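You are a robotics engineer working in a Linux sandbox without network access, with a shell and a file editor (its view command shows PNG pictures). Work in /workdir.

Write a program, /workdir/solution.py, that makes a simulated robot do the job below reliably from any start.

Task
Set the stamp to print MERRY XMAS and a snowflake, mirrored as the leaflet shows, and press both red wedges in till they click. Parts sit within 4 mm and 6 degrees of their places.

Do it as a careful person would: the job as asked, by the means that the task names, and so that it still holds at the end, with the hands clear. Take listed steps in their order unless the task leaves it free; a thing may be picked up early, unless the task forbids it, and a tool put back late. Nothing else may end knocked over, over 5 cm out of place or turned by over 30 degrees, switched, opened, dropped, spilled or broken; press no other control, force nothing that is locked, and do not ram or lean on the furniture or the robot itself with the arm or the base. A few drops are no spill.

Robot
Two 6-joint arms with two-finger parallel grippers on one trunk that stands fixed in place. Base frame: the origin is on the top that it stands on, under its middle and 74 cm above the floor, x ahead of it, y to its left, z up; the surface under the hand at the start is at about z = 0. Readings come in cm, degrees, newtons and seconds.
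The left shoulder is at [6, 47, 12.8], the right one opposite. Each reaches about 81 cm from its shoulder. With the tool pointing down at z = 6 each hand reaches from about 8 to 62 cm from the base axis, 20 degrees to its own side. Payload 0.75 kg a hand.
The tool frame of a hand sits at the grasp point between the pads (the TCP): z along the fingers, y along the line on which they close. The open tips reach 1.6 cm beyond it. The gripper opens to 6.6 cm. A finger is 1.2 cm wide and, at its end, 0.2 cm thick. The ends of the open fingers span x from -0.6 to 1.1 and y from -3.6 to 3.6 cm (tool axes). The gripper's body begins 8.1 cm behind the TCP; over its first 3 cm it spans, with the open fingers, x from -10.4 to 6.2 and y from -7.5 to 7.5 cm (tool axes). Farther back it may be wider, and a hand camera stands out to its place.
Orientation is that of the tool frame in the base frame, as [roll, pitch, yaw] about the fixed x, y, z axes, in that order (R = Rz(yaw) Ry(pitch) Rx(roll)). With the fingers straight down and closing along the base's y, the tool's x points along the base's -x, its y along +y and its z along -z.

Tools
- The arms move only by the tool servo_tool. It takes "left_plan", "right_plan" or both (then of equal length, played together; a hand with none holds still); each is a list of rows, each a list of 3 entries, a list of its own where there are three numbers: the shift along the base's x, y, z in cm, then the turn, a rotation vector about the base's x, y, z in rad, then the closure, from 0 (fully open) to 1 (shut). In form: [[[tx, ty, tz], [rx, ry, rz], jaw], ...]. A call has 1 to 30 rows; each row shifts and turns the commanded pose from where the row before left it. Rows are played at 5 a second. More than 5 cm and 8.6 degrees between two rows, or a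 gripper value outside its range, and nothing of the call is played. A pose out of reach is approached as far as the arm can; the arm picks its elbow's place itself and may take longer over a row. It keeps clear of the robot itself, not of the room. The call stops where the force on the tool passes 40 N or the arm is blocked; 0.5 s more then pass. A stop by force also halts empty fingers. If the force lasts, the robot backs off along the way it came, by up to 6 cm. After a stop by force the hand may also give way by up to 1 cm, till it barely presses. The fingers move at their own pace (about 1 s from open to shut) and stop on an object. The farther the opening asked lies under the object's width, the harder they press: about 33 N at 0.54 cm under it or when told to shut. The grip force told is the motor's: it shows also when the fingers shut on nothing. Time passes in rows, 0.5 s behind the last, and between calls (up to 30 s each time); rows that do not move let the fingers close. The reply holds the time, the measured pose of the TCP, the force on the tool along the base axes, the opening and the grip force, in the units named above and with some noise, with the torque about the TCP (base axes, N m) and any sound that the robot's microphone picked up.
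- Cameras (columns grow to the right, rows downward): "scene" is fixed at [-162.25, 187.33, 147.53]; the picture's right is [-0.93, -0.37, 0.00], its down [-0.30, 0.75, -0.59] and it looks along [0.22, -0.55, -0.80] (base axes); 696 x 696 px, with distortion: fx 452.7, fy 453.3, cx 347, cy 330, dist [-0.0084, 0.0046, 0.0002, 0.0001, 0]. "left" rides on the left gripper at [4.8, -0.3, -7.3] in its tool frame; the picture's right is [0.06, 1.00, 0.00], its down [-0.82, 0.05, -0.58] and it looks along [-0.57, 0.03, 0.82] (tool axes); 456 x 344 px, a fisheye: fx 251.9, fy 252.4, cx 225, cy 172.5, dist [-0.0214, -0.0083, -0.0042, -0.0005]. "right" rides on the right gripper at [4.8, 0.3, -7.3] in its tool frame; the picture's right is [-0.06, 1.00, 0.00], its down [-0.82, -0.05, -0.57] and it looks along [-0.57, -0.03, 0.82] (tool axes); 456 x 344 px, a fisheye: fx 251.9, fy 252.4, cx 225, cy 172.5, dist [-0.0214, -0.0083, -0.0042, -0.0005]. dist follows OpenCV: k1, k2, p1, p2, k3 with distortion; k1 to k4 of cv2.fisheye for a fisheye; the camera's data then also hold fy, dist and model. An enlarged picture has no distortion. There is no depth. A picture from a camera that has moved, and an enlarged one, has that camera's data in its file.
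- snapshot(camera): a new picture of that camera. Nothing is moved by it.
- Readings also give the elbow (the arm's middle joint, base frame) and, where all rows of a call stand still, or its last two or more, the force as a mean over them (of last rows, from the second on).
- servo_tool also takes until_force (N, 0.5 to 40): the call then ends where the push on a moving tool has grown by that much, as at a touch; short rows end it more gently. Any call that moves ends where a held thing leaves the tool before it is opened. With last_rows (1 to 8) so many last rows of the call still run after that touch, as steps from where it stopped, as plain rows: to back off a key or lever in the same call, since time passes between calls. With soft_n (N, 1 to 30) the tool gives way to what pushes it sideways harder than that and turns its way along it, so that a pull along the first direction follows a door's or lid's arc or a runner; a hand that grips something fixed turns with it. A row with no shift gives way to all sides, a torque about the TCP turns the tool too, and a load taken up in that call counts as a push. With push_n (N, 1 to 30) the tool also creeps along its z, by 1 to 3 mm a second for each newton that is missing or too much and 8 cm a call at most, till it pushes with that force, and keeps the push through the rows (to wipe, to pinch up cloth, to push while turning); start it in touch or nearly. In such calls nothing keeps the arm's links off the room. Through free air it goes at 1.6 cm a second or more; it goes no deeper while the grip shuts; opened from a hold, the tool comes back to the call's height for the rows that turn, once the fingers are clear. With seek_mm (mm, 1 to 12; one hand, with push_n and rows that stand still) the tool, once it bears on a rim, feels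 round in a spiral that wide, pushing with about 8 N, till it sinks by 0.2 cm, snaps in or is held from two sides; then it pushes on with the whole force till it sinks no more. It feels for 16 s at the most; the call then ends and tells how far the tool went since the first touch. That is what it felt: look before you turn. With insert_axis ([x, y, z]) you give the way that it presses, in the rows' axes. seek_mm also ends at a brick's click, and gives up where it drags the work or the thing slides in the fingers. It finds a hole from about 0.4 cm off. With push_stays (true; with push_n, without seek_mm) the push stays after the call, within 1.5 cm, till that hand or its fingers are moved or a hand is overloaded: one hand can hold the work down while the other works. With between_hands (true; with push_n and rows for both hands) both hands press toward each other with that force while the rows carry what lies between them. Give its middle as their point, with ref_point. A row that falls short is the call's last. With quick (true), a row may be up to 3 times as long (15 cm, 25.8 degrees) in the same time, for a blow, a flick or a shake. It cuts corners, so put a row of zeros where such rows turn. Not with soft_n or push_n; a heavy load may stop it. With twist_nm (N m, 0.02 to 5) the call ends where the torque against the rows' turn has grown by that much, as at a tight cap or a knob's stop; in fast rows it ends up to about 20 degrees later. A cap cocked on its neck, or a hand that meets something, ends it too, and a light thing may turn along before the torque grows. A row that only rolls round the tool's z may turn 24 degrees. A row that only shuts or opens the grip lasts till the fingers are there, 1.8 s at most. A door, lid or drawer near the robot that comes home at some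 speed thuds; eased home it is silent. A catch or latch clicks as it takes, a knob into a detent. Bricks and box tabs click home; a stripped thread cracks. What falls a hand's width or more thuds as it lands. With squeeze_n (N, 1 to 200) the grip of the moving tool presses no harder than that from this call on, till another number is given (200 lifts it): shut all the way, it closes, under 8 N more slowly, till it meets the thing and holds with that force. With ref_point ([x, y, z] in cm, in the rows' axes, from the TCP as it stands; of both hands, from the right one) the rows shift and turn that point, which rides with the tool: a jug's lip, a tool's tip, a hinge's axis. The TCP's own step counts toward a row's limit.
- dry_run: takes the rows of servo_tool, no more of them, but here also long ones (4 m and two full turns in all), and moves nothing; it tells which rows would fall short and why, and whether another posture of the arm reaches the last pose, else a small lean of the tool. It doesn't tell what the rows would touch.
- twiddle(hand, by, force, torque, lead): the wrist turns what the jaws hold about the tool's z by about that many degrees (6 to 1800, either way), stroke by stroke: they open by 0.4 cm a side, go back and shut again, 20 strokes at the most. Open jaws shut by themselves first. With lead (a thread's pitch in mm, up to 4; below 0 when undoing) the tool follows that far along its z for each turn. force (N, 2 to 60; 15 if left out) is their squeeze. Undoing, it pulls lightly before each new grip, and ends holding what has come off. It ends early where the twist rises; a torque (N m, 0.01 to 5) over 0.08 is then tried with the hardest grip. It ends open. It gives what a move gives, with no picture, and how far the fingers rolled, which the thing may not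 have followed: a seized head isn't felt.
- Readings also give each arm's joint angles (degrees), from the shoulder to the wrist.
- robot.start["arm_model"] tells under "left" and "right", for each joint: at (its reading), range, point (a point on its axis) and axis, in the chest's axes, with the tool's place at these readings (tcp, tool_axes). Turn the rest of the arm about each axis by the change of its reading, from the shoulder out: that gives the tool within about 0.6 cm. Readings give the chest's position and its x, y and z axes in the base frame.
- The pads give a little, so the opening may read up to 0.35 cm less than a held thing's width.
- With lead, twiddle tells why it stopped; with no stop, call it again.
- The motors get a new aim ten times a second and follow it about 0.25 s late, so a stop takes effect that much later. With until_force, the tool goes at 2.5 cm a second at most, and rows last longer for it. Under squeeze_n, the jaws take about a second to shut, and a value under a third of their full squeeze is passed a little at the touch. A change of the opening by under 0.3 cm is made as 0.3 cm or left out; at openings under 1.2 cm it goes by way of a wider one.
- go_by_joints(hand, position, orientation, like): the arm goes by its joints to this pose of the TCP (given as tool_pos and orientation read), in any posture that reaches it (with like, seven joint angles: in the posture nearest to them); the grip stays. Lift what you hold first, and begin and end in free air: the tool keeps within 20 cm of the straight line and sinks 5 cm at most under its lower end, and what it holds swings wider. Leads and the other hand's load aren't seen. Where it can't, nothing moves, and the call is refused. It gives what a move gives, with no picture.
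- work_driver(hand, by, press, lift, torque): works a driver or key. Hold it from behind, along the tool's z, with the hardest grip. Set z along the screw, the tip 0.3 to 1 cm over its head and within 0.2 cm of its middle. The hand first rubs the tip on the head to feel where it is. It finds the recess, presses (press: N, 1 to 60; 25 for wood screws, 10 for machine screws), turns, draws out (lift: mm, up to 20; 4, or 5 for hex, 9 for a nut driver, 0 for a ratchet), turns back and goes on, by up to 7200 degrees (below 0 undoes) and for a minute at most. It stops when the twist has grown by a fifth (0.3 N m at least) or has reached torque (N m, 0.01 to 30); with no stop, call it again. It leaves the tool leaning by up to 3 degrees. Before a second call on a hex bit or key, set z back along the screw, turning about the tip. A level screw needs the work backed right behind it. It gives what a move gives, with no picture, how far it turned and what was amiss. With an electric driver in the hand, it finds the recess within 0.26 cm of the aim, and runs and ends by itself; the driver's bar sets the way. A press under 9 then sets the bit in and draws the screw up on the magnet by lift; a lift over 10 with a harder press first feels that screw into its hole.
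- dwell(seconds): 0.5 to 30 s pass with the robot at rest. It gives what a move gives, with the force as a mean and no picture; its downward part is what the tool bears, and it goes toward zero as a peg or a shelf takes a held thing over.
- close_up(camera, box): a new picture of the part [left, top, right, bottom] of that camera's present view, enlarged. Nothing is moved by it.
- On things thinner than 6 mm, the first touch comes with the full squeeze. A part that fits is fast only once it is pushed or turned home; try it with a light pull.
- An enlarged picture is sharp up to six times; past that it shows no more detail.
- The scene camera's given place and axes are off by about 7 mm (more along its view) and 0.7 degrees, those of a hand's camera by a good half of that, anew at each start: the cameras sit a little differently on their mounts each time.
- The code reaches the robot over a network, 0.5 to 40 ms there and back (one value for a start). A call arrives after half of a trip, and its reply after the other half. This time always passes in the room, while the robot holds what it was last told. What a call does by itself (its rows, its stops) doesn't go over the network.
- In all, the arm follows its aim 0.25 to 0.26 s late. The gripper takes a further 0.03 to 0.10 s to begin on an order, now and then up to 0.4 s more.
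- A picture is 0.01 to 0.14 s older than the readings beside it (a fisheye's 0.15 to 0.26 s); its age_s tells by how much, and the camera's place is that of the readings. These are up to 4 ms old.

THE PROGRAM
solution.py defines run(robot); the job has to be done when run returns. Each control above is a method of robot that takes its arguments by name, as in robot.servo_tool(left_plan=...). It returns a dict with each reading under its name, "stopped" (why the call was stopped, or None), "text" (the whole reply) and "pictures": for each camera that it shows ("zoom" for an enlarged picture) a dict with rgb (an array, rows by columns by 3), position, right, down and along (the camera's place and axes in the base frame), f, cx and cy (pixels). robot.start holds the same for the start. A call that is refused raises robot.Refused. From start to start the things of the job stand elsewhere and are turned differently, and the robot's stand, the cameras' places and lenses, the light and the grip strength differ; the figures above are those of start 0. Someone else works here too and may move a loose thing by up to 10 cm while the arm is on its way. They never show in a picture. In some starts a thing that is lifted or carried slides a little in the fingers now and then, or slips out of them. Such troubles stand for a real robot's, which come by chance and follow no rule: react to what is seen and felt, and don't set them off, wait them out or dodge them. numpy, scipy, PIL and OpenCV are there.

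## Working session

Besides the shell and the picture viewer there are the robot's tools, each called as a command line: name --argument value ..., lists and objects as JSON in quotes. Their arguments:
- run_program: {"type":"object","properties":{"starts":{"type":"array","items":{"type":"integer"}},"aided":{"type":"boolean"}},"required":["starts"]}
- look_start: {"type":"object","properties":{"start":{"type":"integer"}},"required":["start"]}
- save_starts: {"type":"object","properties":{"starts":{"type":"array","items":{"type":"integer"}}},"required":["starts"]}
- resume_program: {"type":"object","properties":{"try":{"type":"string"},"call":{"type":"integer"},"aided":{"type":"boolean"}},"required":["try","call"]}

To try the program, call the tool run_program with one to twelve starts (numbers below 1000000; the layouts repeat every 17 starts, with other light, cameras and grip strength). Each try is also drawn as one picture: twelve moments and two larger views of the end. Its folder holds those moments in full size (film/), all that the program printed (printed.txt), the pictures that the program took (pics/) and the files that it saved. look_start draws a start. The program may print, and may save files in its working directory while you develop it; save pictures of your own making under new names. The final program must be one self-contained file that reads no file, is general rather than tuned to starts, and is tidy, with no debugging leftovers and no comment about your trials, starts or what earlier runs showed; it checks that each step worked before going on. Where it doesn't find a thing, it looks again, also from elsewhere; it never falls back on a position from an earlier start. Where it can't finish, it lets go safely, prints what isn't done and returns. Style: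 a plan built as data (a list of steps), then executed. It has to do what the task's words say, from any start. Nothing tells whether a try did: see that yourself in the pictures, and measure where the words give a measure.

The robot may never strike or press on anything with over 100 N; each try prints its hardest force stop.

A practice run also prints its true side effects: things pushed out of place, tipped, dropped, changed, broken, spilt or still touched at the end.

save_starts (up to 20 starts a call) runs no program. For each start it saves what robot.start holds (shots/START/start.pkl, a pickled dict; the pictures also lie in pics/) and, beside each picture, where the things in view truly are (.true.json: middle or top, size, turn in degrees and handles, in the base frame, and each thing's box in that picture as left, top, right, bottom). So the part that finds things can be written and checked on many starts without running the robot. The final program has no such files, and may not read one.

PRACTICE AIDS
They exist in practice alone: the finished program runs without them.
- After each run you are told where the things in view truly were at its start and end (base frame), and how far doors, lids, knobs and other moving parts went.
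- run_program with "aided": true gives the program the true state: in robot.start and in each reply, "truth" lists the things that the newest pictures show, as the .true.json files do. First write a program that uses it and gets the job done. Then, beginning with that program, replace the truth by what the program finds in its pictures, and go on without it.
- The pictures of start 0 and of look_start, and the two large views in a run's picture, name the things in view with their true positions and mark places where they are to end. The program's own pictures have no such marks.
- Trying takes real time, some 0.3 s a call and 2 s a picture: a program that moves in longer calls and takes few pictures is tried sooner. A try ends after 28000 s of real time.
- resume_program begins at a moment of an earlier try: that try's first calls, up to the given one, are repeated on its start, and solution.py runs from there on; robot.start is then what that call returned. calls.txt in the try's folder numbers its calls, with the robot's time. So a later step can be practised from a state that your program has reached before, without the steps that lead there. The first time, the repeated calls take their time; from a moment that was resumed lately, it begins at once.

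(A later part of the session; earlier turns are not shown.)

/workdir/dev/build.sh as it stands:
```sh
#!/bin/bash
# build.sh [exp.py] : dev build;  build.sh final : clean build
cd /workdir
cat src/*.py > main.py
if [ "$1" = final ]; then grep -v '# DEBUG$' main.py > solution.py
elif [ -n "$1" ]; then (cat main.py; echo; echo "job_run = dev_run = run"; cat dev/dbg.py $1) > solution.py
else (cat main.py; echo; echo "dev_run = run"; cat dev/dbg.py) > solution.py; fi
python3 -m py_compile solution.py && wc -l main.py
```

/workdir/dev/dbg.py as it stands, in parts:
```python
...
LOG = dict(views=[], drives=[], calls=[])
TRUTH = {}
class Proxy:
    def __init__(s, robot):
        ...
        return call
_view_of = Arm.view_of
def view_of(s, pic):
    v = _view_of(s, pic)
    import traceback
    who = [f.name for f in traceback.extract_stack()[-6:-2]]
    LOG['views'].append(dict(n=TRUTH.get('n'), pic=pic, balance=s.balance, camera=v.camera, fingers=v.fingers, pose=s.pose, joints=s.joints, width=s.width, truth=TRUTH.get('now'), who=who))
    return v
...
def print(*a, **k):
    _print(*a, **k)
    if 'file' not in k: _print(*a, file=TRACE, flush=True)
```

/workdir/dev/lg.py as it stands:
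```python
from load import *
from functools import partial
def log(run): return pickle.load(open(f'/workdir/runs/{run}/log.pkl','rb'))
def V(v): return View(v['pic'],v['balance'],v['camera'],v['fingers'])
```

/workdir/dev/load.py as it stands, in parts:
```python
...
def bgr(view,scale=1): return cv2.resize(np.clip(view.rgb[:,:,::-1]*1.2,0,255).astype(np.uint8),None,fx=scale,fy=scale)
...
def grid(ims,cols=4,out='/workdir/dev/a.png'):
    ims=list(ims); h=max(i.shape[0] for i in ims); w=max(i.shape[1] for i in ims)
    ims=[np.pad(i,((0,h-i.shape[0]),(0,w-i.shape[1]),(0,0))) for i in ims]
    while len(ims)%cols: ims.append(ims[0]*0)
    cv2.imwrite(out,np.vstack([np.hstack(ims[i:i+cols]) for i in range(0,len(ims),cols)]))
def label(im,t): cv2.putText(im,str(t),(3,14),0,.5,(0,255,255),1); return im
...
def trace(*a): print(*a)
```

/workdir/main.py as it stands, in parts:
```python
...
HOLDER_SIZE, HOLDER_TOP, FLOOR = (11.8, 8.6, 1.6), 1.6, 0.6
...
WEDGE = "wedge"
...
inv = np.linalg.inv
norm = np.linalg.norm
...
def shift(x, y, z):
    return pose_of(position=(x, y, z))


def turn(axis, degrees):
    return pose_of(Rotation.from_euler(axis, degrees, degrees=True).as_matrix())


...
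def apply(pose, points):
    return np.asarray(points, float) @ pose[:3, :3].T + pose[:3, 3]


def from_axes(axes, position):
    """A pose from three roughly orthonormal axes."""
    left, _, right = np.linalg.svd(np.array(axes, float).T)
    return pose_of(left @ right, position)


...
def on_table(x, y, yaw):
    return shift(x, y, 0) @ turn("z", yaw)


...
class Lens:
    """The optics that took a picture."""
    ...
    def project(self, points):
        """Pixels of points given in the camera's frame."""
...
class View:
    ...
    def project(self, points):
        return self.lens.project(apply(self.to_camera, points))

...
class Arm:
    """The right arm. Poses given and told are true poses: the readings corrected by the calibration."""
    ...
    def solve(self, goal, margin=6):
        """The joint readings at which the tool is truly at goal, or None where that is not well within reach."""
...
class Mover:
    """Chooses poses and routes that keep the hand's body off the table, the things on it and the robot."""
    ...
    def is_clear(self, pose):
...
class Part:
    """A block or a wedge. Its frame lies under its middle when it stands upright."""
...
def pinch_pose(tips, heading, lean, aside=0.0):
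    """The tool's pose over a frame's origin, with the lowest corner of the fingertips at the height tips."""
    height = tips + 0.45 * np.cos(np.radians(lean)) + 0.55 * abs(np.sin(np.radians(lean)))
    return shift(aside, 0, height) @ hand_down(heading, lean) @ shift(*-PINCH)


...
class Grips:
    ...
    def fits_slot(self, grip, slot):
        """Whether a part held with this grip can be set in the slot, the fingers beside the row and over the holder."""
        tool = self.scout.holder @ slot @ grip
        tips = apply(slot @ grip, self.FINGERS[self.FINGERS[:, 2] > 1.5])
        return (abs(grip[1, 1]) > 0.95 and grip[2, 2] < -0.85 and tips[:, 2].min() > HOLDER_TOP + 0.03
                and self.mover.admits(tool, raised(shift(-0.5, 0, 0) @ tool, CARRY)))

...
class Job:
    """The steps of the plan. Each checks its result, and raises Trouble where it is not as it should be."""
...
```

run_program --starts '[1,2,6,15]' --aided true

```text
start 1: the program ran to its end; ended at 723 s after 672 calls; force stops 0; side effects: none; picture: runs/015_start1/film.png
truly, at the start (base frame, cm): type holder middle [38.0, -21.6, 0.8], turned 1.0 degrees; letter m block middle [24.6, -9.4, 1.3], turned -174.0 degrees; letter e block middle [32.1, -13.2, 1.3], turned -124.0 degrees; letter r block middle [27.5, -2.5, 1.3], turned -5.0 degrees; letter r block middle [24.1, -23.6, 1.3], turned -174.0 degrees; letter y block middle [29.5, -54.3, 1.3], turned 107.0 degrees; letter x block middle [26.3, -30.0, 1.3], turned -68.0 degrees; letter m block middle [25.2, -34.2, 1.3], turned -68.0 degrees; letter a block middle [35.4, -40.4, 1.3], turned -159.0 degrees; letter s block middle [44.5, -4.5, 1.3], turned -74.0 degrees; snowflake block middle [35.9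, -35.4, 1.3], turned -66.0 degrees; red wedge middle [40.6, -30.6, 0.7], turned 28.0 degrees; red wedge middle [18.4, -33.6, 0.7], turned 105.0 degrees; thick rainbow tag middle [40.5, 49.3, 2.3], turned -90.0 degrees; rainbow trimmings board middle [34.0, 46.0, 1.1], turned -90.0 degrees; sample card middle [43.5, 27.5, 0.5], turned -90.0 degrees
truly, at the end (base frame, cm): type holder middle [38.0, -21.6, 0.8], turned 1.0 degrees; letter m block middle [40.4, -23.7, 1.9], turned 1.0 degrees; letter x block middle [42.0, -23.7, 1.9], turned -179.0 degrees; letter a block middle [38.8, -23.8, 1.9], turned 1.0 degrees; letter s block middle [37.2, -23.8, 1.9], turned -178.0 degrees; red wedge middle [40.6, -30.6, 0.7], turned 28.0 degrees; red wedge middle [24.7, -30.7, 0.7], turned 173.0 degrees; thick rainbow tag middle [40.5, 49.3, 2.3], turned -90.0 degrees; rainbow trimmings board middle [34.0, 46.0, 1.1], turned -90.0 degrees; sample card middle [43.5, 27.5, 0.5], turned -90.0 degrees; stamp leaflet middle [60.6, -25.6, 13.3], turned -90.0 degrees; joy tag leaflet middle [62.6, 27.5, 13.3], turned -90.0 degrees; thick burgundy tag middle [40.5, 5.7, 2.3], turned -90.0 degrees; gold joy topper middle [25.5, 9.0, 2.5], turned -90.0 degrees; gold jewel middle [38.5, 13.0, 2.5], turned -90.0 degrees; gold jewel middle [44.0, 13.0, 2.5], turned -90.0 degrees
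cal [0.02 0.02 0.04 0.03 0.02 0.09 0.06 0.03]
survey *AEMMRRSXYww
M 63 [ 24.43 -34.49   1.25] 0
  seated M 0.91 82 [ 0.03 -0.01 -0.07] [ 0.2  0.1 -0.2]
E 101 [ 31.73 -13.65   1.25] 0
  seated E 0.97 87 [-0.    0.01 -0.08] [-0.2 -0.6 -0.1]
R 134 [ 23.46 -23.88   1.25] 0
  seated R 0.78 80 [-0.07  0.01 -0.05] [ 1.   0.  -1.1]
R 168 [27.23 -2.83  1.25] 0
  seated R 0.8 79 [ 0.01  0.   -0.06] [ 0.9 -0.1 -0.6]
Y 200 [ 28.38 -54.72   1.25] 0
  seated Y 0.93 70 [-0.1   0.   -0.07] [ 0.2 -0.9 -0.5]
X 232 [ 25.52 -30.26   1.25] 0
  seated X 0.96 85 [-0.04  0.02 -0.07] [-0.  -0.1  0.1]
M 264 [24.15 -9.62  1.25] 0
  seated M 0.94 78 [-0.03  0.   -0.06] [ 0.4 -0.2  0.2]
A 294 [ 34.51 -40.9    1.25] 0
  slid? 0.7 72
  slid? 0.59 59
  slid? 0.62 61
While setting A in row 2: a part does not go in.
   at call 328
  slid? 0.96 98
  slid? 0.64 66
  slid? 0.59 60
  seated A 0.88 58 [-0.05 -0.   -0.03] [-0.  -0.6 -0.1]
survey *Sww
S 387 [44.18 -5.07  1.25] 0
  seated S 0.95 96 [-0.02  0.05 -0.06] [0.3 0.1 0.2]
* 422 [ 35.19 -35.92   1.25] 0
  seated * 0.6 40 [-0.06 -0.01 -0.03] [ 0.4 -0.5  0.3]
  ribs [0.   0.06 0.   0.  ] [ 0.23 -0.97  0.  ]
wedge 459 [ 17.62 -33.83   0.69] 90
  move to [ 20.77 -27.03   0.69] 90
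While setting the wedge in row 1: the hand bears on something.
   at call 480
While setting the wedge in row 1: the holder is nowhere to be seen.
   at call 518
While setting the wedge in row 1: the holder is nowhere to be seen.
   at call 554
While setting the wedge in row 1: the holder is nowhere to be seen.
   at call 590
While setting the wedge in row 1: the holder is nowhere to be seen.
   at call 626
survey w
Not done: setting the wedge in row 1; pressing the wedge in row 1 till it clicks; setting the wedge in row 2; pressing the wedge in row 2 till it clicks; checking the stamp.
time 723.0 calls 672 pics 236 cpu 55

start 2: the program ran to its end; ended at 737 s after 614 calls; force stops 0; side effects: none; picture: runs/015_start2/film.png
truly, at the start (base frame, cm): type holder middle [33.9, -16.8, 0.8], turned 164.0 degrees; letter m block middle [29.3, -36.7, 1.3], turned 98.0 degrees; letter e block middle [21.9, -36.3, 1.3], turned 22.0 degrees; letter r block middle [48.3, -2.1, 1.3], turned 15.0 degrees; letter r block middle [42.3, -6.5, 1.3], turned 160.0 degrees; letter y block middle [43.2, -25.6, 1.3], turned -67.0 degrees; letter x block middle [22.5, -6.2, 1.3], turned -117.0 degrees; letter m block middle [29.1, -46.6, 1.3], turned 16.0 degrees; letter a block middle [35.0, -5.5, 1.3], turned 176.0 degrees; letter s block middle [16.7, -16.1, 1.3], turned -148.0 degrees; snowflake block middle [20.4, -22.0, 1.3], turned 55.0 degrees; red wedge middle [23.4, -32.0, 0.7], turned 14.0 degrees; red wedge middle [46.6, -15.9, 0.7], turned 82.0 degrees; gold joy topper middle [25.5, 9.0, 2.5], turned -90.0 degrees; burgundy trimmings board middle [34.0, 9.0, 1.1], turned -90.0 degrees; gold jewel middle [33.0, 13.0, 2.5], turned -90.0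 degrees
truly, at the end (base frame, cm): type holder middle [33.8, -16.8, 0.8], turned 163.0 degrees; letter m block middle [29.4, -17.8, 1.9], turned 163.0 degrees; letter e block middle [30.9, -18.2, 1.9], turned 163.0 degrees; letter r block middle [33.9, -19.1, 1.9], turned 163.0 degrees; letter r block middle [32.4, -18.6, 1.9], turned 163.0 degrees; letter y block middle [35.5, -19.6, 1.9], turned 163.0 degrees; letter x block middle [30.7, -13.6, 1.9], turned -17.0 degrees; letter m block middle [32.2, -14.0, 1.9], turned 164.0 degrees; letter a block middle [33.7, -14.5, 1.9], turned 164.0 degrees; letter s block middle [35.2, -14.9, 1.9], turned -16.0 degrees; snowflake block middle [36.8, -15.4, 1.9], turned 163.0 degrees; red wedge middle [37.1, -20.1, 1.7], turned -16.0 degrees; red wedge middle [38.4, -15.8, 1.7], turned -17.0 degrees; rainbow trimmings board middle [34.0, 46.0, 1.1], turned -90.0 degrees; thick rainbow tag middle [40.5, 49.3, 2.3], turned -90.0 degrees; sample card middle [43.5, 27.5, 0.5], turned -90.0 degrees
5] [-0.96  0.29  0.  ]
wedge 451 [ 23.93 -31.03   0.69] 90
  move to [ 24.17 -31.05   0.09] 10
  ribs [0.04 0.   0.   0.  ] [0. 0. 1.]
wedge 482 [ 24.39 -31.     0.99] 0
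   press [2.73, 1.6, 4.8] [ 0.01  0.01 -0.17] 0
   press [2.21, 1.76, 8.49] [-0.    0.01 -0.18] 0
   press [2.77, 2.29, 10.75] [ 0.    0.01 -0.19] 0
   press [4.64, 4.04, 15.86] [ 0.    0.01 -0.2 ] 0
   press [5.52, 4.3, 18.05] [ 0.02  0.01 -0.28] 1
  seated wedge 1.0 36 [-0.06 -0.01  0.02] [-0.2 -0.   0.5]
  ribs [0.   0.   0.03 0.  ] [-0.15 -0.99  0.  ]
wedge 525 [ 47.52 -16.96   0.67] 90
  move to [ 36.17 -28.03   0.09] 10
  ribs [0.04 0.   0.   0.  ] [0. 0. 1.]
wedge 559 [ 36.17 -28.09   0.98] 0
   press [1.21, 0.9, 8.98] [ 0.01  0.01 -0.04] 1
   press [0.95, 0.71, 11.06] [ 0.   -0.01 -0.05] 1
   press [2.6, 1.87, 14.36] [-0.02  0.   -0.05] 1
   press [2.57, 2.12, 18.39] [-0.03 -0.   -0.05] 1
   press [3.84, 3.5, 20.38] [-0.03 -0.01 -0.06] 1
   press [5.34, 4.24, 21.85] [ 0.03 -0.03 -0.14] 2
  seated wedge 1.0 36 [-0.07  0.01  0.03] [ 0.4 -0.1 -0.1]
  seated M 0.65 15 [0.01 0.01 0.  ] [-0.1  0.  -0.2]
  seated E 0.99 83 [-0.   -0.01 -0.03] [-0.   0.  -0.2]
  seated R 0.92 81 [ 0.01 -0.04 -0.02] [0.7 0.1 0.1]
  seated R 0.91 80 [ 0.03 -0.01 -0.02] [0.3 0.  0.1]
  seated Y 0.0 0 [-0.  0.  0.] [ 0. -0. -0.]
  seated X 1.0 74 [-0.   -0.01 -0.02] [-0.2 -0.3 -0.2]
  seated M 0.97 72 [-0.04 -0.01 -0.03] [ 0.2  0.1 -0.1]
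  seated A 0.9 56 [-0.02 -0.01 -0.01] [ 0.1 -0.2  0.2]
  seated S 0.99 88 [-0.01  0.03 -0.05] [-0.   0.2  0.8]
  seated * 0.98 53 [ 0.02  0.01 -0.03] [-0.2  0.1 -0.1]
  seated wedge 1.0 9 [-0.11  0.02  0.  ] [ 0.  -0.2 -0.1]
  seated wedge 0.97 29 [-0.12 -0.01 -0.01] [-0.  -0.2 -0.1]
While checking the stamp: not every part sits in its place.
   at call 605
  seated M 0.97 58 [-0.01  0.02 -0.02] [0.4 0.4 0. ]
  seated E 1.0 84 [ 0.   -0.02 -0.04] [ 0.   0.  -0.4]
  seated R 0.93 82 [ 0.02 -0.04 -0.02] [ 0.6 -0.1  0.1]
  seated R 0.86 76 [ 0.03 -0.01 -0.02] [0.3 0.2 0.1]
  seated Y 1.0 44 [ 0.05  0.01 -0.01] [-0.1  0.4 -0.3]
  seated X 1.0 74 [-0.   -0.01 -0.02] [-0.3 -0.3 -0.3]
  seated M 1.0 75 [-0.03 -0.01 -0.03] [ 0.1  0.1 -0.1]
  seated A 0.9 56 [-0.01 -0.01 -0.02] [ 0.1 -0.2  0.2]
  seated S 0.99 88 [-0.    0.03 -0.05] [-0.1  0.2  0.5]
  seated * 0.96 50 [ 0.03  0.   -0.02] [-0.2  0.  -0.1]
  seated wedge 1.0 10 [-0.11  0.02  0.  ] [-0.  -0.2 -0.1]
  seated wedge 1.0 30 [-0.12 -0.01 -0.01] [-0.1 -0.2 -0.1]
The stamp is set and locked.
time 737.2 calls 614 pics 203 cpu 16

start 6: the program ran to its end; ended at 445 s after 439 calls; force stops 0; side effects: none; picture: runs/015_start6/film.png
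truly, at the start (base frame, cm): type holder middle [20.1, -9.2, 0.8], turned -112.0 degrees; letter m block middle [32.1, -22.6, 1.3], turned -8.0 degrees; letter e block middle [46.8, -28.8, 1.3], turned -20.0 degrees; letter r block middle [38.3, -22.9, 1.3], turned -100.0 degrees; letter r block middle [41.3, -42.2, 1.3], turned -44.0 degrees; letter y block middle [21.7, -19.9, 1.3], turned -86.0 degrees; letter x block middle [44.6, -12.5, 1.3], turned 18.0 degrees; letter m block middle [41.6, -31.8, 1.3], turned 126.0 degrees; letter a block middle [27.1, -26.4, 1.3], turned 105.0 degrees; letter s block middle [30.8, -18.7, 1.3], turned -20.0 degrees; snowflake block middle [32.1, -40.5, 1.3], turned -32.0 degrees; red wedge middle [47.7, -24.5, 0.7], turned 140.0 degrees; red wedge middle [33.5, -1.0, 0.7], turned 134.0 degrees; gold joy topper middle [25.5, 9.0, 2.5], turned -90.0 degrees; thick burgundy tag middle [40.5, 5.7, 2.3], turned -90.0 degrees; burgundy trimmings board middle [34.0, 9.0, 1.1], turned -90.0 degrees
truly, at the end (base frame, cm): type holder middle [20.1, -9.3, 0.8], turned -113.0 degrees; letter m block middle [20.6, -13.7, 1.9], turned -113.0 degrees; letter e block middle [21.2, -12.2, 1.9], turned -113.0 degrees; letter r block middle [21.9, -10.8, 1.9], turned -113.0 degrees; letter r block middle [22.5, -9.2, 1.9], turned -111.0 degrees; letter y block middle [23.1, -7.5, 2.0], turned -113.0 degrees; letter x block middle [44.6, -12.5, 1.3], turned 18.0 degrees; letter m block middle [41.6, -31.8, 1.3], turned 126.0 degrees; letter a block middle [27.1, -26.4, 1.3], turned 105.0 degrees; letter s block middle [30.8, -18.7, 1.3], turned -20.0 degrees; snowflake block middle [32.1, -40.5, 1.3], turned -32.0 degrees; red wedge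 middle [47.7, -24.5, 0.7], turned 140.0 degrees; red wedge middle [33.5, -1.0, 0.7], turned 134.0 degrees; rainbow trimmings board middle [34.0, 46.0, 1.1], turned -90.0 degrees; thick rainbow tag middle [40.5, 49.3, 2.3], turned -90.0 degrees; sample card middle [43.5, 27.5, 0.5], turned -90.0 degrees
cal [0.04 0.03 0.03 0.03 0.03 0.03 0.01]
survey *AEMMRRSXYww
M 85 [ 32.66 -23.29   1.25] 0
  seated M 0.9 85 [-0.01 -0.02 -0.03] [-0.7 -0.3  0.2]
E 121 [ 47.17 -29.69   1.25] 0
  seated E 1.0 98 [-0.09  0.01 -0.09] [-0.8 -0.6  0.2]
R 167 [ 38.85 -23.67   1.25] 0
  seated R 0.94 90 [-0.08 -0.   -0.06] [ 0.1 -1.2  0.1]
R 202 [ 41.61 -42.97   1.25] 0
  seated R 0.94 90 [ 0.04 -0.04 -0.07] [ 0.4 -1.2  0.1]
Y 232 [ 22.28 -20.33   1.25] 0
  slid? 0.59 56
  slid? 0.65 60
  slid? 0.6 52
While setting Y in row 1: a part does not go in.
   at call 265
  slid? 0.73 69
  slid? 0.59 58
  slid? 0.61 60
  slid? 0.65 54
  slid? 0.58 56
  seated Y 0.0 0 [-0.  0.  0.] [-0.  0. -0.]
While setting Y in row 1: a part does not sit in its place.
   at call 326
survey *AMSXww
While setting Y in row 1: the part is nowhere to be seen.
   at call 363
survey *AMSXww
While setting Y in row 1: the part is nowhere to be seen.
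   at call 400
survey *AMSXww
While setting Y in row 1: the part is nowhere to be seen.
   at call 437
Not done: setting Y in row 1; setting X in row 2; setting M in row 2; setting A in row 2; setting S in row 2; setting * in row 2; setting the wedge in row 1; pressing the wedge in row 1 till it clicks; setting the wedge in row 2; pressing the wedge in row 2 till it clicks; checking the stamp.
time 445.2 calls 439 pics 158 cpu 25

start 15: the program ran to its end; ended at 396 s after 236 calls; force stops 0; side effects: none; picture: runs/015_start15/film.png
truly, at the start (base frame, cm): type holder middle [12.8, -6.7, 0.8], turned 85.0 degrees; letter m block middle [32.9, -4.9, 1.3], turned -9.0 degrees; letter e block middle [32.5, -13.8, 1.3], turned 151.0 degrees; letter r block middle [42.2, -17.6, 1.3], turned 30.0 degrees; letter y block middle [29.0, -22.9, 1.3], turned -63.0 degrees; letter x block middle [37.2, -18.0, 1.3], turned -67.0 degrees; letter m block middle [21.9, -24.3, 1.3], turned 162.0 degrees; letter a block middle [39.1, -32.8, 1.3], turned 82.0 degrees; letter s block middle [34.5, -28.7, 1.3], turned -106.0 degrees; snowflake block middle [34.0, -42.1, 1.3], turned -142.0 degrees; red wedge middle [46.6, -13.0, 0.7], turned -45.0 degrees; red wedge middle [27.1, -35.1, 0.7], turned -124.0 degrees; thick rainbow tag middle [40.5, 49.3, 2.3], turned -90.0 degrees; rainbow trimmings board middle [34.0, 46.0, 1.1], turned -90.0 degrees; sample card middle [43.5, 27.5, 0.5], turned -90.0 degrees; joy tag leaflet middle [62.6, 27.5, 13.3], turned -90.0 degrees
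truly, at the end (base frame, cm): type holder middle [12.8, -6.7, 0.8], turned 85.0 degrees; letter m block middle [32.9, -4.9, 1.3], turned -9.0 degrees; letter e block middle [32.5, -13.8, 1.3], turned 151.0 degrees; letter r block middle [46.2, -25.6, 1.3], turned -57.0 degrees; letter y block middle [29.0, -22.9, 1.3], turned -63.0 degrees; letter m block middle [21.9, -24.3, 1.3], turned 162.0 degrees; letter a block middle [39.1, -32.8, 1.3], turned 82.0 degrees; letter s block middle [34.5, -28.7, 1.3], turned -106.0 degrees; red wedge middle [46.6, -13.0, 0.7], turned -45.0 degrees; red wedge middle [27.1, -35.1, 0.7], turned -124.0 degrees; thick rainbow tag middle [40.5, 49.3, 2.3], turned -90.0 degrees; rainbow trimmings board middle [34.0, 46.0, 1.1], turned -90.0 degrees; sample card middle [43.5, 27.5, 0.5], turned -90.0 degrees; joy tag leaflet middle [62.6, 27.5, 13.3], turned -90.0 degrees; stamp leaflet middle [61.4, -22.5, 13.3], turned -91.0 degrees; gold jewel middle [38.5, 13.0, 2.5], turned -90.0 degrees
cal [0.05 0.04 0.01 0.08 0.06 0.07 0.06 0.05]
survey *AEMMRRSXYww
M 86 [ 21.25 -23.41   1.25] 0
While setting M in row 1: there is no way to take the part.
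   at call 86
survey *AEMMRRSXYww
M 123 [ 21.24 -23.43   1.25] 0
While setting M in row 1: there is no way to take the part.
   at call 123
survey *AEMMRRSXYww
M 160 [ 21.28 -23.36   1.25] 0
While setting M in row 1: there is no way to take the part.
   at call 160
survey *AEMMRRSXYww
M 197 [ 21.33 -23.4    1.25] 0
While setting M in row 1: there is no way to take the part.
   at call 197
survey *AEMMRRSXYww
M 234 [ 21.23 -23.4    1.25] 0
While setting M in row 1: there is no way to take the part.
   at call 234
Not done: setting M in row 1; setting E in row 1; setting R in row 1; setting R in row 1; setting Y in row 1; setting X in row 2; setting M in row 2; setting A in row 2; setting S in row 2; setting * in row 2; setting the wedge in row 1; pressing the wedge in row 1 till it clicks; setting the wedge in row 2; pressing the wedge in row 2 till it clicks; checking the stamp.
time 395.6 calls 236 pics 77 cpu 699
```

```bash
cd /workdir
awk '$1>=303 && $1<=352' runs/015_start1/trace.txt | cut -c1-150; echo; awk '$1>=240 && $1<=266' runs/015_start6/trace.txt | cut -c1-150
```

```text
303   loc 0.93 96 [ 0.02 -0.04 -0.03]
308   loc 0.93 95 [-0.    0.01 -0.02]
309   grip 1.89 33.3 [-0.2  -0.09 -0.03]
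311   held 0.93 95 ch [-0.04  0.   -0.04] [ 0.1 -0.4 -0.1]
314   held 0.88 90 ch [-0.01  0.01 -0.02] [ 0.2  0.1 -0. ]
314      H 0.71 89 [0.01 0.01 0.02] | at [ 0.5  -2.32  4.01] [-0.4  2.5 -0.4] F [-3.6, -2.62, -0.37]
316   held 0.89 91 ch [-0.01 -0.01 -0.03] [-0.2 -0.1  0. ]
316      H 0.78 85 [0.01 0.01 0.01] | at [ 0.44 -2.21  3.3 ] [-0.1  0.3  0.4] F [4.17, 2.45, -0.71]
318   held 0.92 94 ch [-0.01  0.01  0.02] [ 0.2  0.5 -0.1]
318      H 0.76 66 [0.01 0.01 0.03] | at [ 0.34 -2.31  2.33] [0.3 0.3 0.4] F [0.69, -0.21, 1.51]
320   held 0.82 84 ch [ 0.05 -0.01 -0.  ] [-0.1 -1.3  0. ]
320      H 0.81 81 [0.01 0.01 0.03] | at [ 0.46 -2.15  2.  ] [ 0.8 -1.2  0.1] F [0.81, 0.28, 1.75]
322   held 0.7 72 ch [-0.23 -0.   -0.08] [-0.2  4.5 -0.2]
322      H 0.77 70 [0.02 0.01 0.03] | at [ 0.06 -2.21  0.74] [-0.3  4.6 -0.1] F [-2.51, -2.46, 0.53]
324   held 0.59 59 ch [0.39 0.01 0.15] [ 0.3 -7.9  0.3]
324      H 0.78 73 [0.01 0.01 0.03] | at [ 0.76 -2.16  0.67] [ 0.  -7.3  0.4] F [3.93, 2.29, -0.93]
326   held 0.72 74 ch [-0.27 -0.   -0.06] [-0.   5.5 -0.1]
326      H 0.68 69 [0.01 0.01 0.03] | at [ 0.01 -2.23  0.92] [ 0.2  5.1 -0.2] F [-3.74, -1.45, 0.06]
328   held 0.62 61 ch [-0.82  0.01 -0.02] [-0.3 18.3 -0. ]
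328      H 0.79 78 [0.01 0.01 0.03] | at [-0.28 -2.17  0.6 ] [-0.5 18.9  0. ] F [4.05, 2.44, -0.81]
335   held 0.96 98 ch [ 0.85 -0.    0.31] [  0.4 -20.1   0.1]
335      H 0.87 106 [0.01 0.01 0.01] | at [ 0.99 -2.39  4.44] [ -1.  -17.5   0.1] F [3.04, 2.69, -1.09]
337   held 0.89 91 ch [-0.02 -0.    0.01] [-0.1  0.5 -0. ]
337      H 0.8 87 [0.01 0.01 0.01] | at [ 0.32 -2.26  3.67] [ 0.1  0.6 -0.2] F [-3.67, -2.09, -0.18]
339   held 0.87 89 ch [-0.    0.    0.01] [ 0.1  0.2 -0.1]
339      H 0.76 81 [0.01 0.01 0.02] | at [ 0.38 -2.25  2.01] [ 0.6  0.3 -0.2] F [0.47, 0.67, 1.51]
341   held 0.64 66 ch [-0.43  0.02 -0.33] [-0.2  6.  -0.2]
341      H 0.78 70 [0.04 0.01 0.05] | at [-0.01 -2.15  0.48] [ 0.   5.9 -0.2] F [1.03, 0.08, 1.55]
343   held 0.65 67 ch [ 0.12 -0.    0.1 ] [ 0.  -1.9 -0.1]
343      H 0.8 83 [0.01 0.01 0.02] | at [ 0.33 -2.16  0.66] [-0.1 -1.2 -0.3] F [4.03, 2.32, -1.15]
345   held 0.62 64 ch [-0.07  0.    0.04] [ 0.   2.1 -0.1]
345      H 0.81 88 [0.01 0.01 0.02] | at [ 0.45 -2.19  0.85] [-0.   1.9  0.2] F [-5.11, -2.57, -0.15]
347   held 0.59 60 ch [0.42 0.01 0.17] [ 0.4 -8.7  0.4]
347      H 0.8 86 [0.01 0.01 0.02] | at [ 0.92 -2.16  0.77] [ 0.6 -7.4  0.1] F [-1.33, 2.1, 1.17]
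349   held 0.64 65 ch [-0.08  0.01 -0.03] [0.1 1.5 0.1]
349      H 0.73 88 [0.01 0.01 0.03] | at [ 0.78 -2.13  0.88] [0.3 0.7 0.5] F [-7.6, -2.65, 0.93]
351   held 0.65 66 ch [-0.04  0.   -0.03] [ 0.   0.6 -0. ]
351      H 0.76 93 [0.01 0.01 0.03] | at [ 0.76 -2.12  0.82] [ 0.5  1.3 -0.2] F [-2.36, 1.35, 2.21]

241   loc 0.98 93 [-0.  0.  0.]
242   grip 1.9 31.7 [ 0.04  0.05 -0.07]
244   held 0.99 94 ch [-0.   -0.03 -0.02] [-0.2 -0.1 -0. ]
247   held 0.97 92 ch [-0.02  0.01 -0.05] [-0.1 -0.1 -0. ]
247      H 0.98 89 [0.02 0.01 0.02] | at [-2.89  2.31  3.98] [ 0.3 -0.2  0.5] F [-1.56, -4.15, -0.51]
249   held 0.97 92 ch [-0.    0.   -0.01] [ 0.  -0.1  0.1]
249      H 0.81 83 [0.02 0.01 0.02] | at [-2.86  2.28  3.6 ] [ 0.3 -0.4  0.4] F [0.91, 0.9, 1.1]
251   held 0.91 86 ch [ 0.02 -0.02  0.07] [-0.2  0.5 -0. ]
251      H 0.96 64 [0.02 0.01 0.02] | at [-2.78  2.1   2.08] [0.2 0.5 0.5] F [0.82, 0.73, 1.55]
253   held 0.84 78 ch [ 0.05  0.   -0.05] [ 0.1 -1.7  0.1]
253      H 0.79 70 [0.02 0.01 0.02] | at [-2.62  2.11  1.85] [ 0.3 -1.7 -0. ] F [-2.06, -4.5, -0.45]
255   held 0.91 86 ch [-0.04 -0.    0.03] [ 0.   1.3 -0.1]
255      H 0.79 57 [0.02 0.01 0.02] | at [-3.03  2.23  1.76] [ 0.7  1.1 -0.2] F [2.62, 4.6, -0.85]
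257   held 0.91 86 ch [-0.01  0.01  0.01] [ 0.2  0.3 -0.2]
257      H 0.79 62 [0.02 0.01 0.02] | at [-2.8   2.24  2.21] [ 0.8  0.4 -0.4] F [-1.44, -3.99, -0.47]
259   held 0.69 66 ch [ 0.05  0.01 -0.09] [ 0.1 -2.2  0.1]
259      H 0.97 67 [0.01 0.01 0.02] | at [-2.81  2.23  0.94] [ 0.5 -2.   0.4] F [0.01, 0.9, 1.73]
261   held 0.59 56 ch [-0.62  0.04 -0.35] [-0.2  9.5 -0. ]
261      H 0.97 72 [0.01 0.01 0.02] | at [-3.35  2.23  0.09] [-0.2  8.8  0.4] F [1.88, 4.21, 0.22]
263   held 0.65 60 ch [ 0.65 -0.04  0.13] [  0.3 -15.2  -0. ]
263      H 0.99 82 [0.01 0.01 0.02] | at [-2.21  2.26  1.15] [  0.3 -14.5  -0.4] F [-1.67, -4.46, -0.15]
265   held 0.6 52 ch [ 0.22 -0.03 -0.26] [  0.1 -10.3  -0. ]
265      H 0.97 74 [0.02 0.01 0.01] | at [-2.46  2.18  0.16] [  0.1 -10.8   0.2] F [1.44, 4.63, -0.88]
```

```bash
cd /workdir/dev && python3 - <<'E'
from lg import *
L=log('015_start1')
ims=[label(bgr(V(v)),v['n']) for v in L['views'] if 310<=v['n']<=328][:8]
L=log('015_start6')
ims+=[label(bgr(V(v)),v['n']) for v in L['views'] if 250<=v['n']<=266][:8]
grid(ims,4)
E
```

```text
Traceback (most recent call last):
  File "<stdin>", line 3, in <module>
TypeError: '<=' not supported between instances of 'int' and 'NoneType'
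```

View /workdir/dev/a.png

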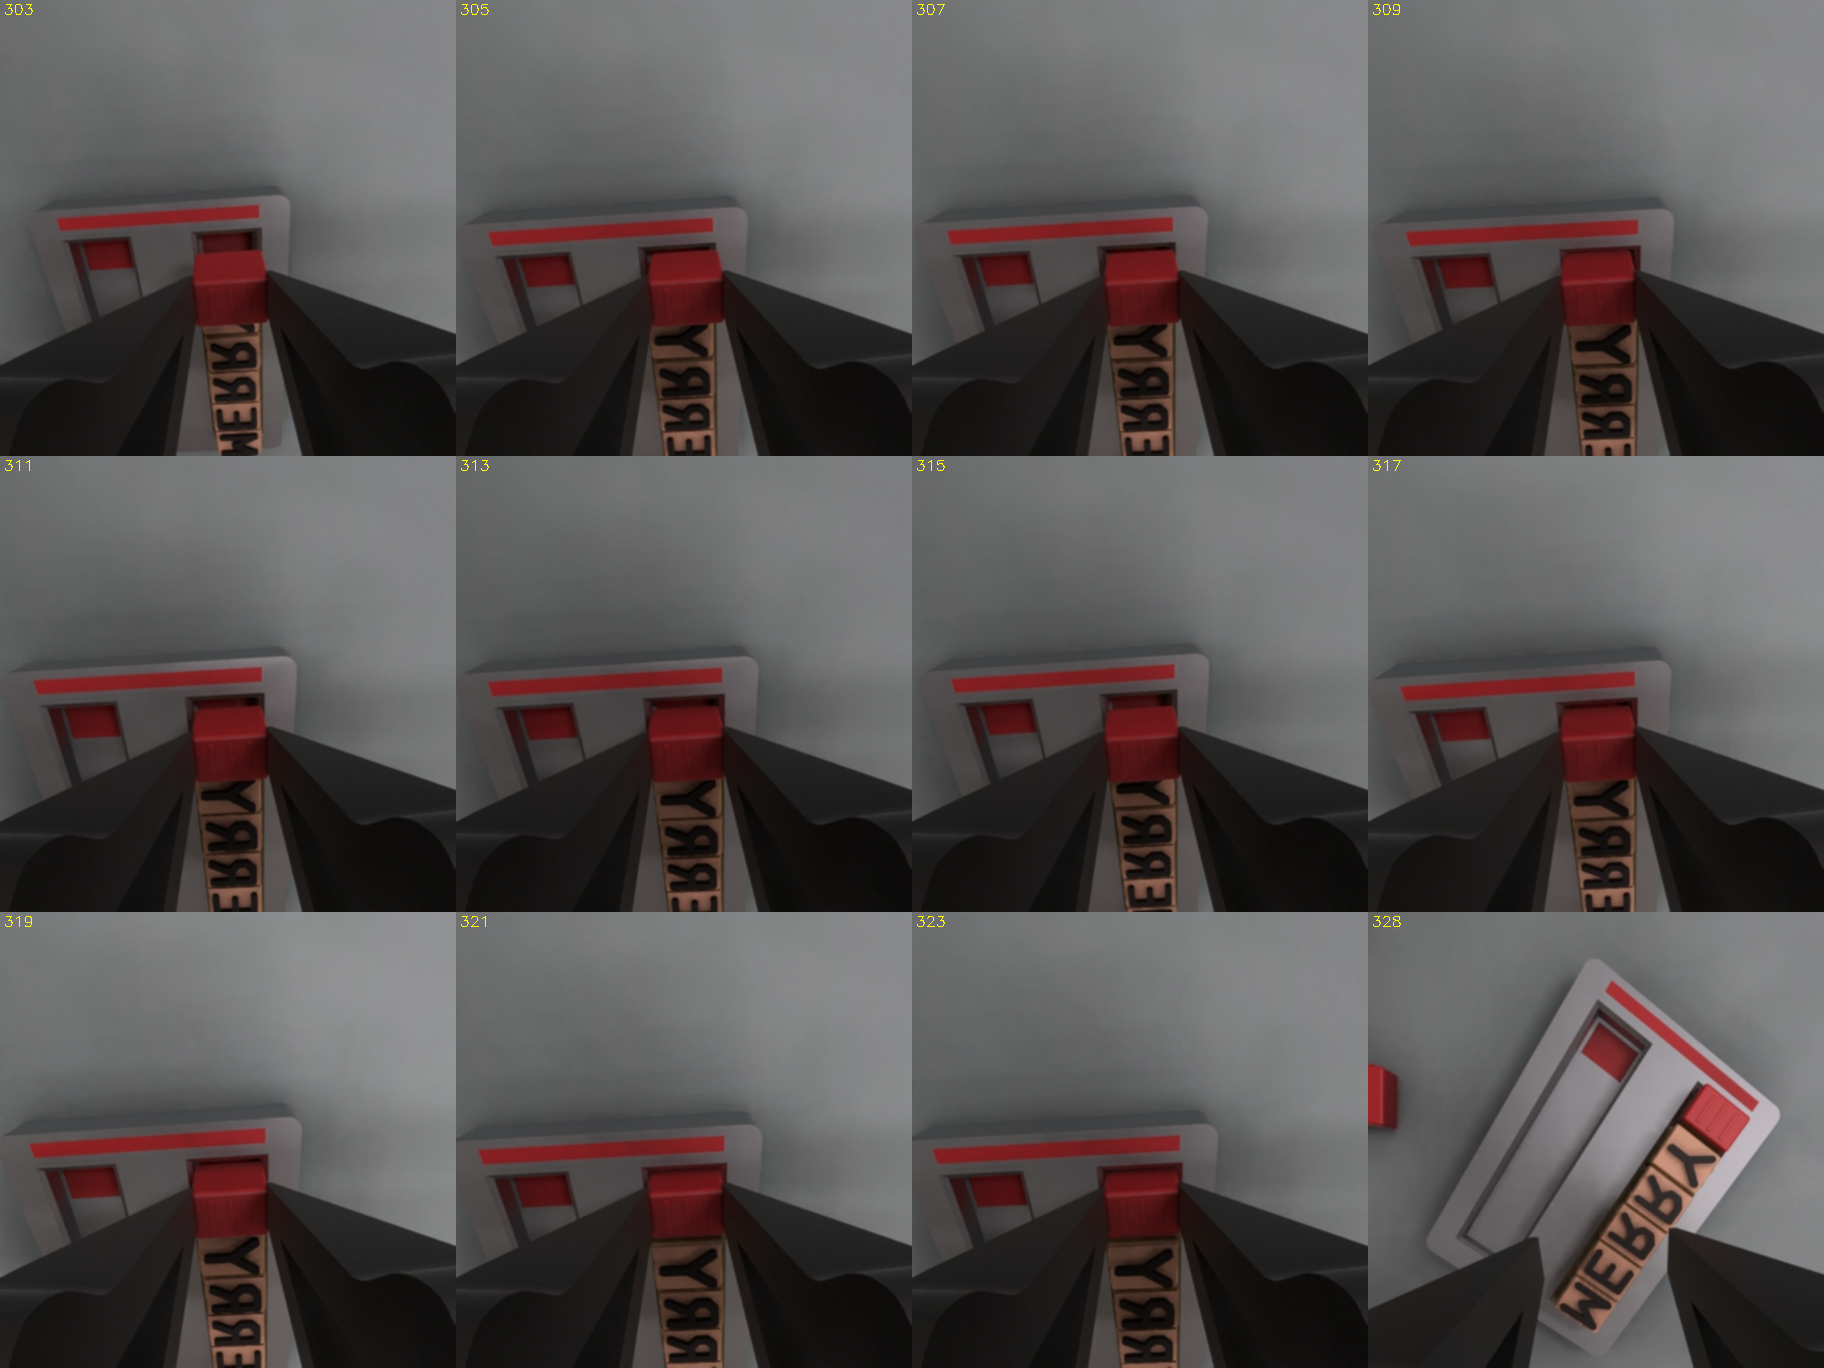

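```bash
cd /workdir && python3 - <<'E'
s=open('dev/dbg.py').read()
s=s.replace("TRUTH = {}\n","TRUTH = {'n': 0}\n")
s=s.replace("truth=TRUTH.get('now'), who=who))","truth=TRUTH.get('now'), who=who, state=state_now()))")
s=s.replace("_view_of = Arm.view_of",'''JOB = []
_job_init = Job.__init__
def job_init(s, robot): _job_init(s, robot); JOB.append(s)
Job.__init__ = job_init
def state_now():
    if not JOB: return None
    j = JOB[-1]; P = lambda p: p and (p.sign, p.pose, p.known_top)
    return dict(held=P(j.hand.part), grip=j.hand.grip, holder=j.scout.holder, placed=[P(p) for p in j.scout.placed], loose=[P(p) for p in j.scout.loose], offsets=j.arm.offsets, mount=j.arm.mount, leaflet=j.mover.leaflet)
_view_of = Arm.view_of''')
open('dev/dbg.py','w').write(s)
E
sed -i 's/^\( *\)print(\(.*\))  # DEBUG$/\1trace(\2)  # DEBUG/' src/*.py
awk '$1>=470 && $1<=482' runs/015_start1/trace.txt | cut -c1-150
cd dev; python3 - <<'E'
from lg import *
L=log('015_start1')
for d in L['drives']:
    if 474<=d[0]<=482: print(d[0], np.degrees(d[2]-d[1]), np.degrees(d[3]-d[1]), d[5][:3])
for c in L['calls']:
    if 474<=c[0]<=484 and c[1]=='servo_tool': print(c[0], c[3]['right_tool_pos'], c[3]['right_mean force'])
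vs=[v for v in L['views'] if v['n'] and 476<=v['n']<=500]
ims=[label(bgr(V(v)),v['n']) for v in vs[:3]]
sc=cv2.imread('../shots/15/pics/000_scene.png') if glob.glob('../shots/15/pics/000_scene.png') else None
print(glob.glob('../shots/15/pics/*'))
s=pickle.load(open('../shots/15/start.pkl','rb'))
p=s['pictures']['scene']; cam=from_axes([p[a] for a in ('right','down','along')],p['position']); u=Lens(p).project(apply(inv(cam),np.array([[5.,0,15]])))[0].astype(int)
ims.append(cv2.resize(p['rgb'][u[1]-57:u[1]+57,u[0]-57:u[0]+57,::-1],None,fx=4,fy=4,interpolation=cv2.INTER_CUBIC))
L=log('015_start15')
ims+=[label(bgr(V(v)),v['n']) for v in L['views'] if v['n'] and 'calibrate' in v['who']][:4]
grid(ims,4)
E
```

```text
470   grip 1.89 32.8 [-0.13 -0.05  0.03]
472   held 1.0 48 ch [ 0.15  0.11 -0.03] [-0.4  0.7  0.1]
475   held 1.0 48 ch [-0. -0.  0.] [-0.1  0.1  0.1]
478   held 1.0 48 ch [-0. -0.  0.] [-0.1  0.2  0.1]
474 [  4.15  13.93 -12.07  -0.62  -1.2    4.55] [  4.19  14.64 -11.94  -0.44  -1.64   4.36] [ 0.06 -0.04  0.36]
476 [ 0.    4.22  2.85 -0.28 -6.8   0.  ] [-0.    3.85  2.86 -0.41 -6.62  0.01] [-0.02  0.03 -0.15]
477 [ 0.    0.36 -0.01  0.1  -0.7   0.48] [ 0.07  0.33  0.09  0.18 -0.91  0.14] [ 0.03 -0.04  0.02]
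479 [ 0.    1.54  0.45 -0.2  -1.65  0.59] [ 0.03  1.29  0.41 -0.44 -1.47  1.31] [-0.04  0.02 -0.12]
480 [ 0.    0.25  0.04  0.19 -0.22 -0.65] [-0.01  0.03 -0.03  0.02  0.01 -0.53] [-0.04  0.02 -0.12]
482 [-0.   -6.25 -3.82  0.15 10.07 -0.24] [ 0.27 -5.78 -3.92  0.14 10.16 -0.37] [ 0.1  -0.06  0.16]
474 [21.25, -27.19, 6.1] [-1.28, -2.64, -0.69]
476 [21.26, -27.42, 3.28] [0.69, 0.25, 1.66]
477 [21.33, -27.22, 3.11] [0.14, 0.79, 1.81]
479 [21.41, -27.29, 2.4] [0.56, 0.49, 4.15]
480 [21.42, -27.28, 2.4] [-0.74, -1.78, 9.3]
481 [21.35, -27.36, 2.41] [0.54, 0.32, 3.06]
482 [21.17, -27.26, 6.48] [-0.12, -0.42, -2.24]
484 [39.46, -19.54, 17.18] [-5.24, -3.64, -1.78]
['../shots/15/pics/000_scene.png', '../shots/15/pics/000_left.json', '../shots/15/pics/000_left.png', '../shots/15/pics/000_scene.json', '../shots/15/pics/000_scene.true.json', '../shots/15/pics/000_right.true.json', '../shots/15/pics/000_right.png', '../shots/15/pics/000_left.true.json', '../shots/15/pics/000_right.json']
```

View /workdir/dev/a.png

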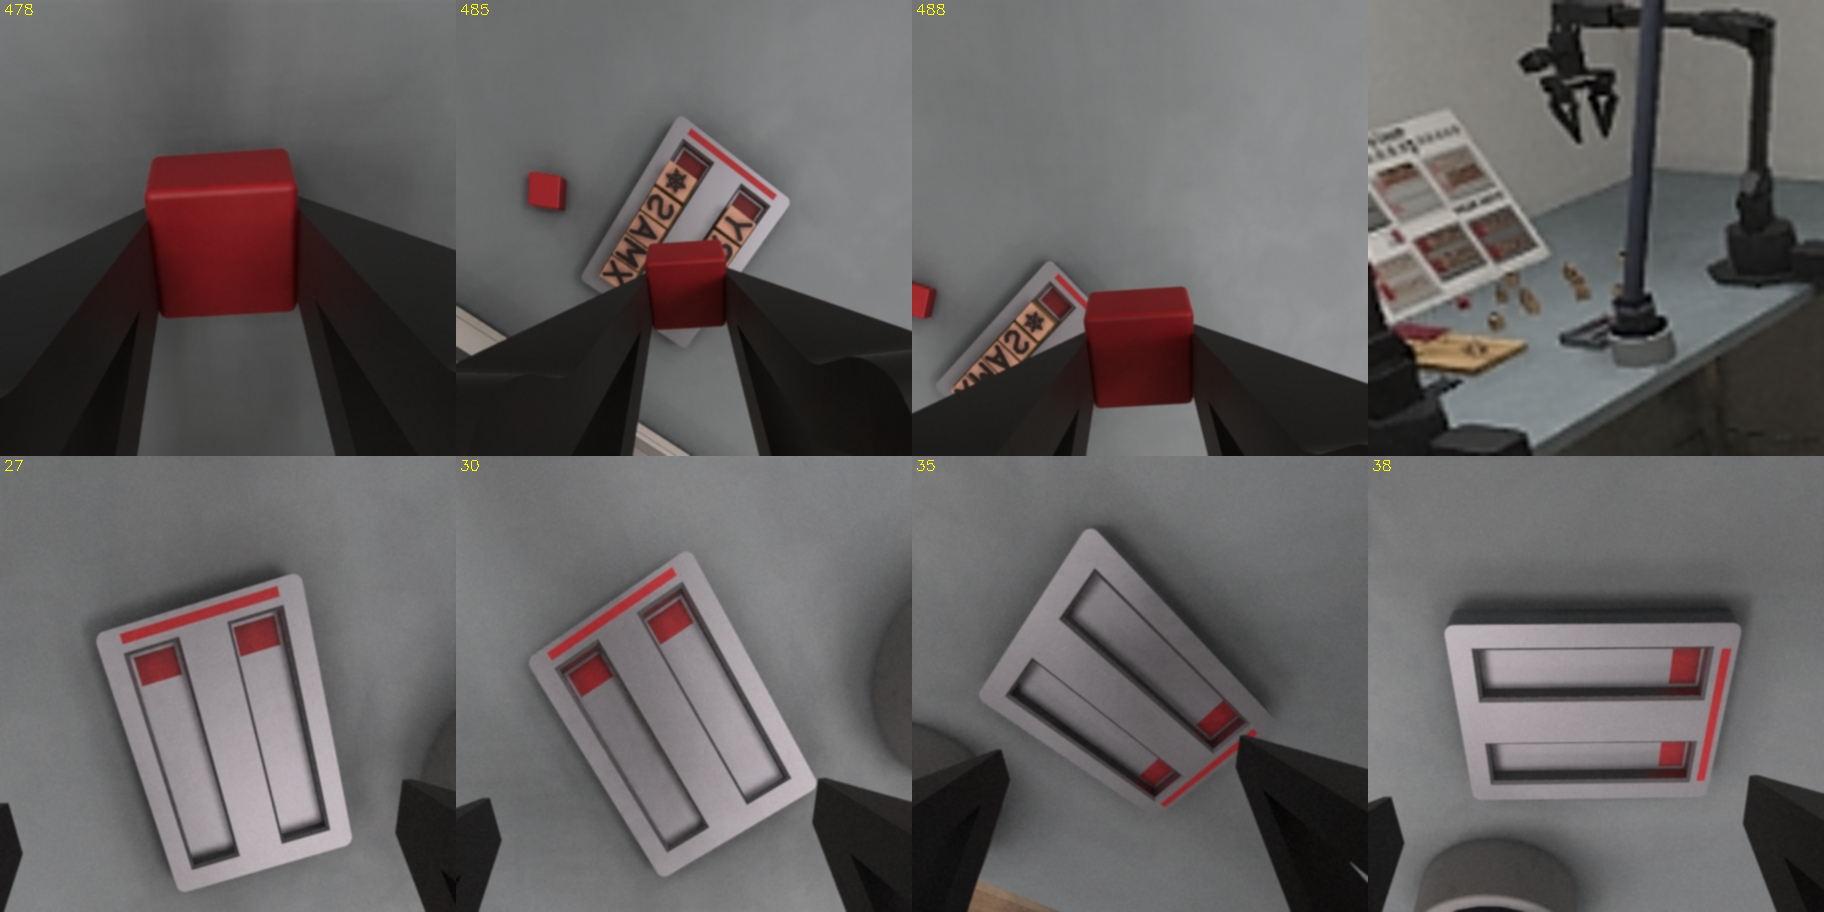

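```bash
cd /workdir
cat > dev/plan.py <<'E'
from lg import *
class R:
    Refused=Exception
def truth_layout(n):
    out={}
    for cam in ('scene','right','left'):
        for t in json.load(open(f'/workdir/shots/{n}/pics/000_{cam}.true.json')).get('things',[]) if isinstance(json.load(open(f'/workdir/shots/{n}/pics/000_{cam}.true.json')),dict) else json.load(open(f'/workdir/shots/{n}/pics/000_{cam}.true.json')):
            c=t.get('centre') or t.get('middle'); out[(t['name'],round(c[0]),round(c[1]))]=t
    return list(out.values())
def make_job(n):
    r=R(); r.start=pickle.load(open(f'/workdir/shots/{n}/start.pkl','rb'))
    j=Job(r); j.mover.margin=1.2; j.mover.leaflet=on_table(52,-25,0)
    for t in truth_layout(n):
        c=t['centre']
        if 'holder' in t['name']: j.scout.holder=on_table(c[0],c[1],t['yaw'])
        elif 'wedge' in t['name']: j.scout.loose.append(Part(WEDGE, shift(*c)@turn('z',t['yaw'])@turn('y',90)@shift(0,0,-1)))
        elif 'block' in t['name']: j.scout.loose.append(Part('*' if 'snow' in t['name'] else t['name'].split()[1].upper(), on_table(c[0],c[1],t['yaw'])))
    return j
E
cd dev; python3 - <<'E'
from plan import *
j=make_job(15)
print(np.degrees(j.arm.limits))
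for x in (3.98,2.38,0.78):
  for heading in (0,180):
    for lean in (0,-8,8,-16,16,-24,24):
        slot=shift(x,2.2,FLOOR); grip=pinch_pose(1.32,heading,lean,aside=-0.2); tool=j.scout.holder@slot@grip
        q=j.arm.solve(tool); b=apply(tool,Mover.BODY); d=norm(b[:,:2],axis=1)
        print(x,heading,lean,'clear',j.mover.is_clear(tool),'q',None if q is None else np.degrees(q).round(),'dmin',d.min().round(1),b[d.argmin()], j.grips.fits_slot(grip,slot))
  break
E
```

```text
[[-175.  175.]
 [-104.   70.]
 [   2.  178.]
 [-175.  175.]
 [-105.  126.]
 [-175.  175.]]
3.98 0 0 clear False q [84. 26. 92. -0. 63. -1.] dmin 3.7 [ 3.68  0.32 11.62] False
3.98 0 -8 clear False q [ 84.  21. 100.   0.  51.  -2.] dmin 3.7 [ 3.56 -0.98 11.94] False
3.98 0 8 clear True q [84. 31. 83. -0. 74. -1.] dmin 3.9 [ 3.49 -1.82 15.68] False
3.98 0 -16 clear True q [ 83.  17. 108.   1.  40.  -2.] dmin 4.2 [ 3.45 -2.31 12.06] True
3.98 0 16 clear False q [84. 37. 74. -0. 85. -1.] dmin 3.6 [ 3.65  0.01 15.58] False
3.98 0 -24 clear True q [ 83.  13. 115.   1.  28.  -3.] dmin 4.9 [ 3.33 -3.63 11.99] True
3.98 0 24 clear False q [84. 43. 64. -0. 97. -1.] dmin 3.7 [ 3.67  0.22 11.65] False
3.98 180 0 clear False q None dmin 3.6 [ 3.6  -0.51 15.52] False
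3.98 180 -8 clear True q None dmin 3.8 [ 3.71  0.75 11.38] False
3.98 180 8 clear True q None dmin 3.9 [ 3.49 -1.81 11.82] False
3.98 180 -16 clear False q None dmin 3.7 [ 3.58 -0.8  15.81] False
3.98 180 16 clear True q None dmin 4.6 [ 3.38 -3.12 11.83] False
3.98 180 -24 clear False q None dmin 3.6 [ 3.6  -0.54 11.99] False
3.98 180 24 clear True q None dmin 5.5 [ 3.26 -4.4  11.65] False
```

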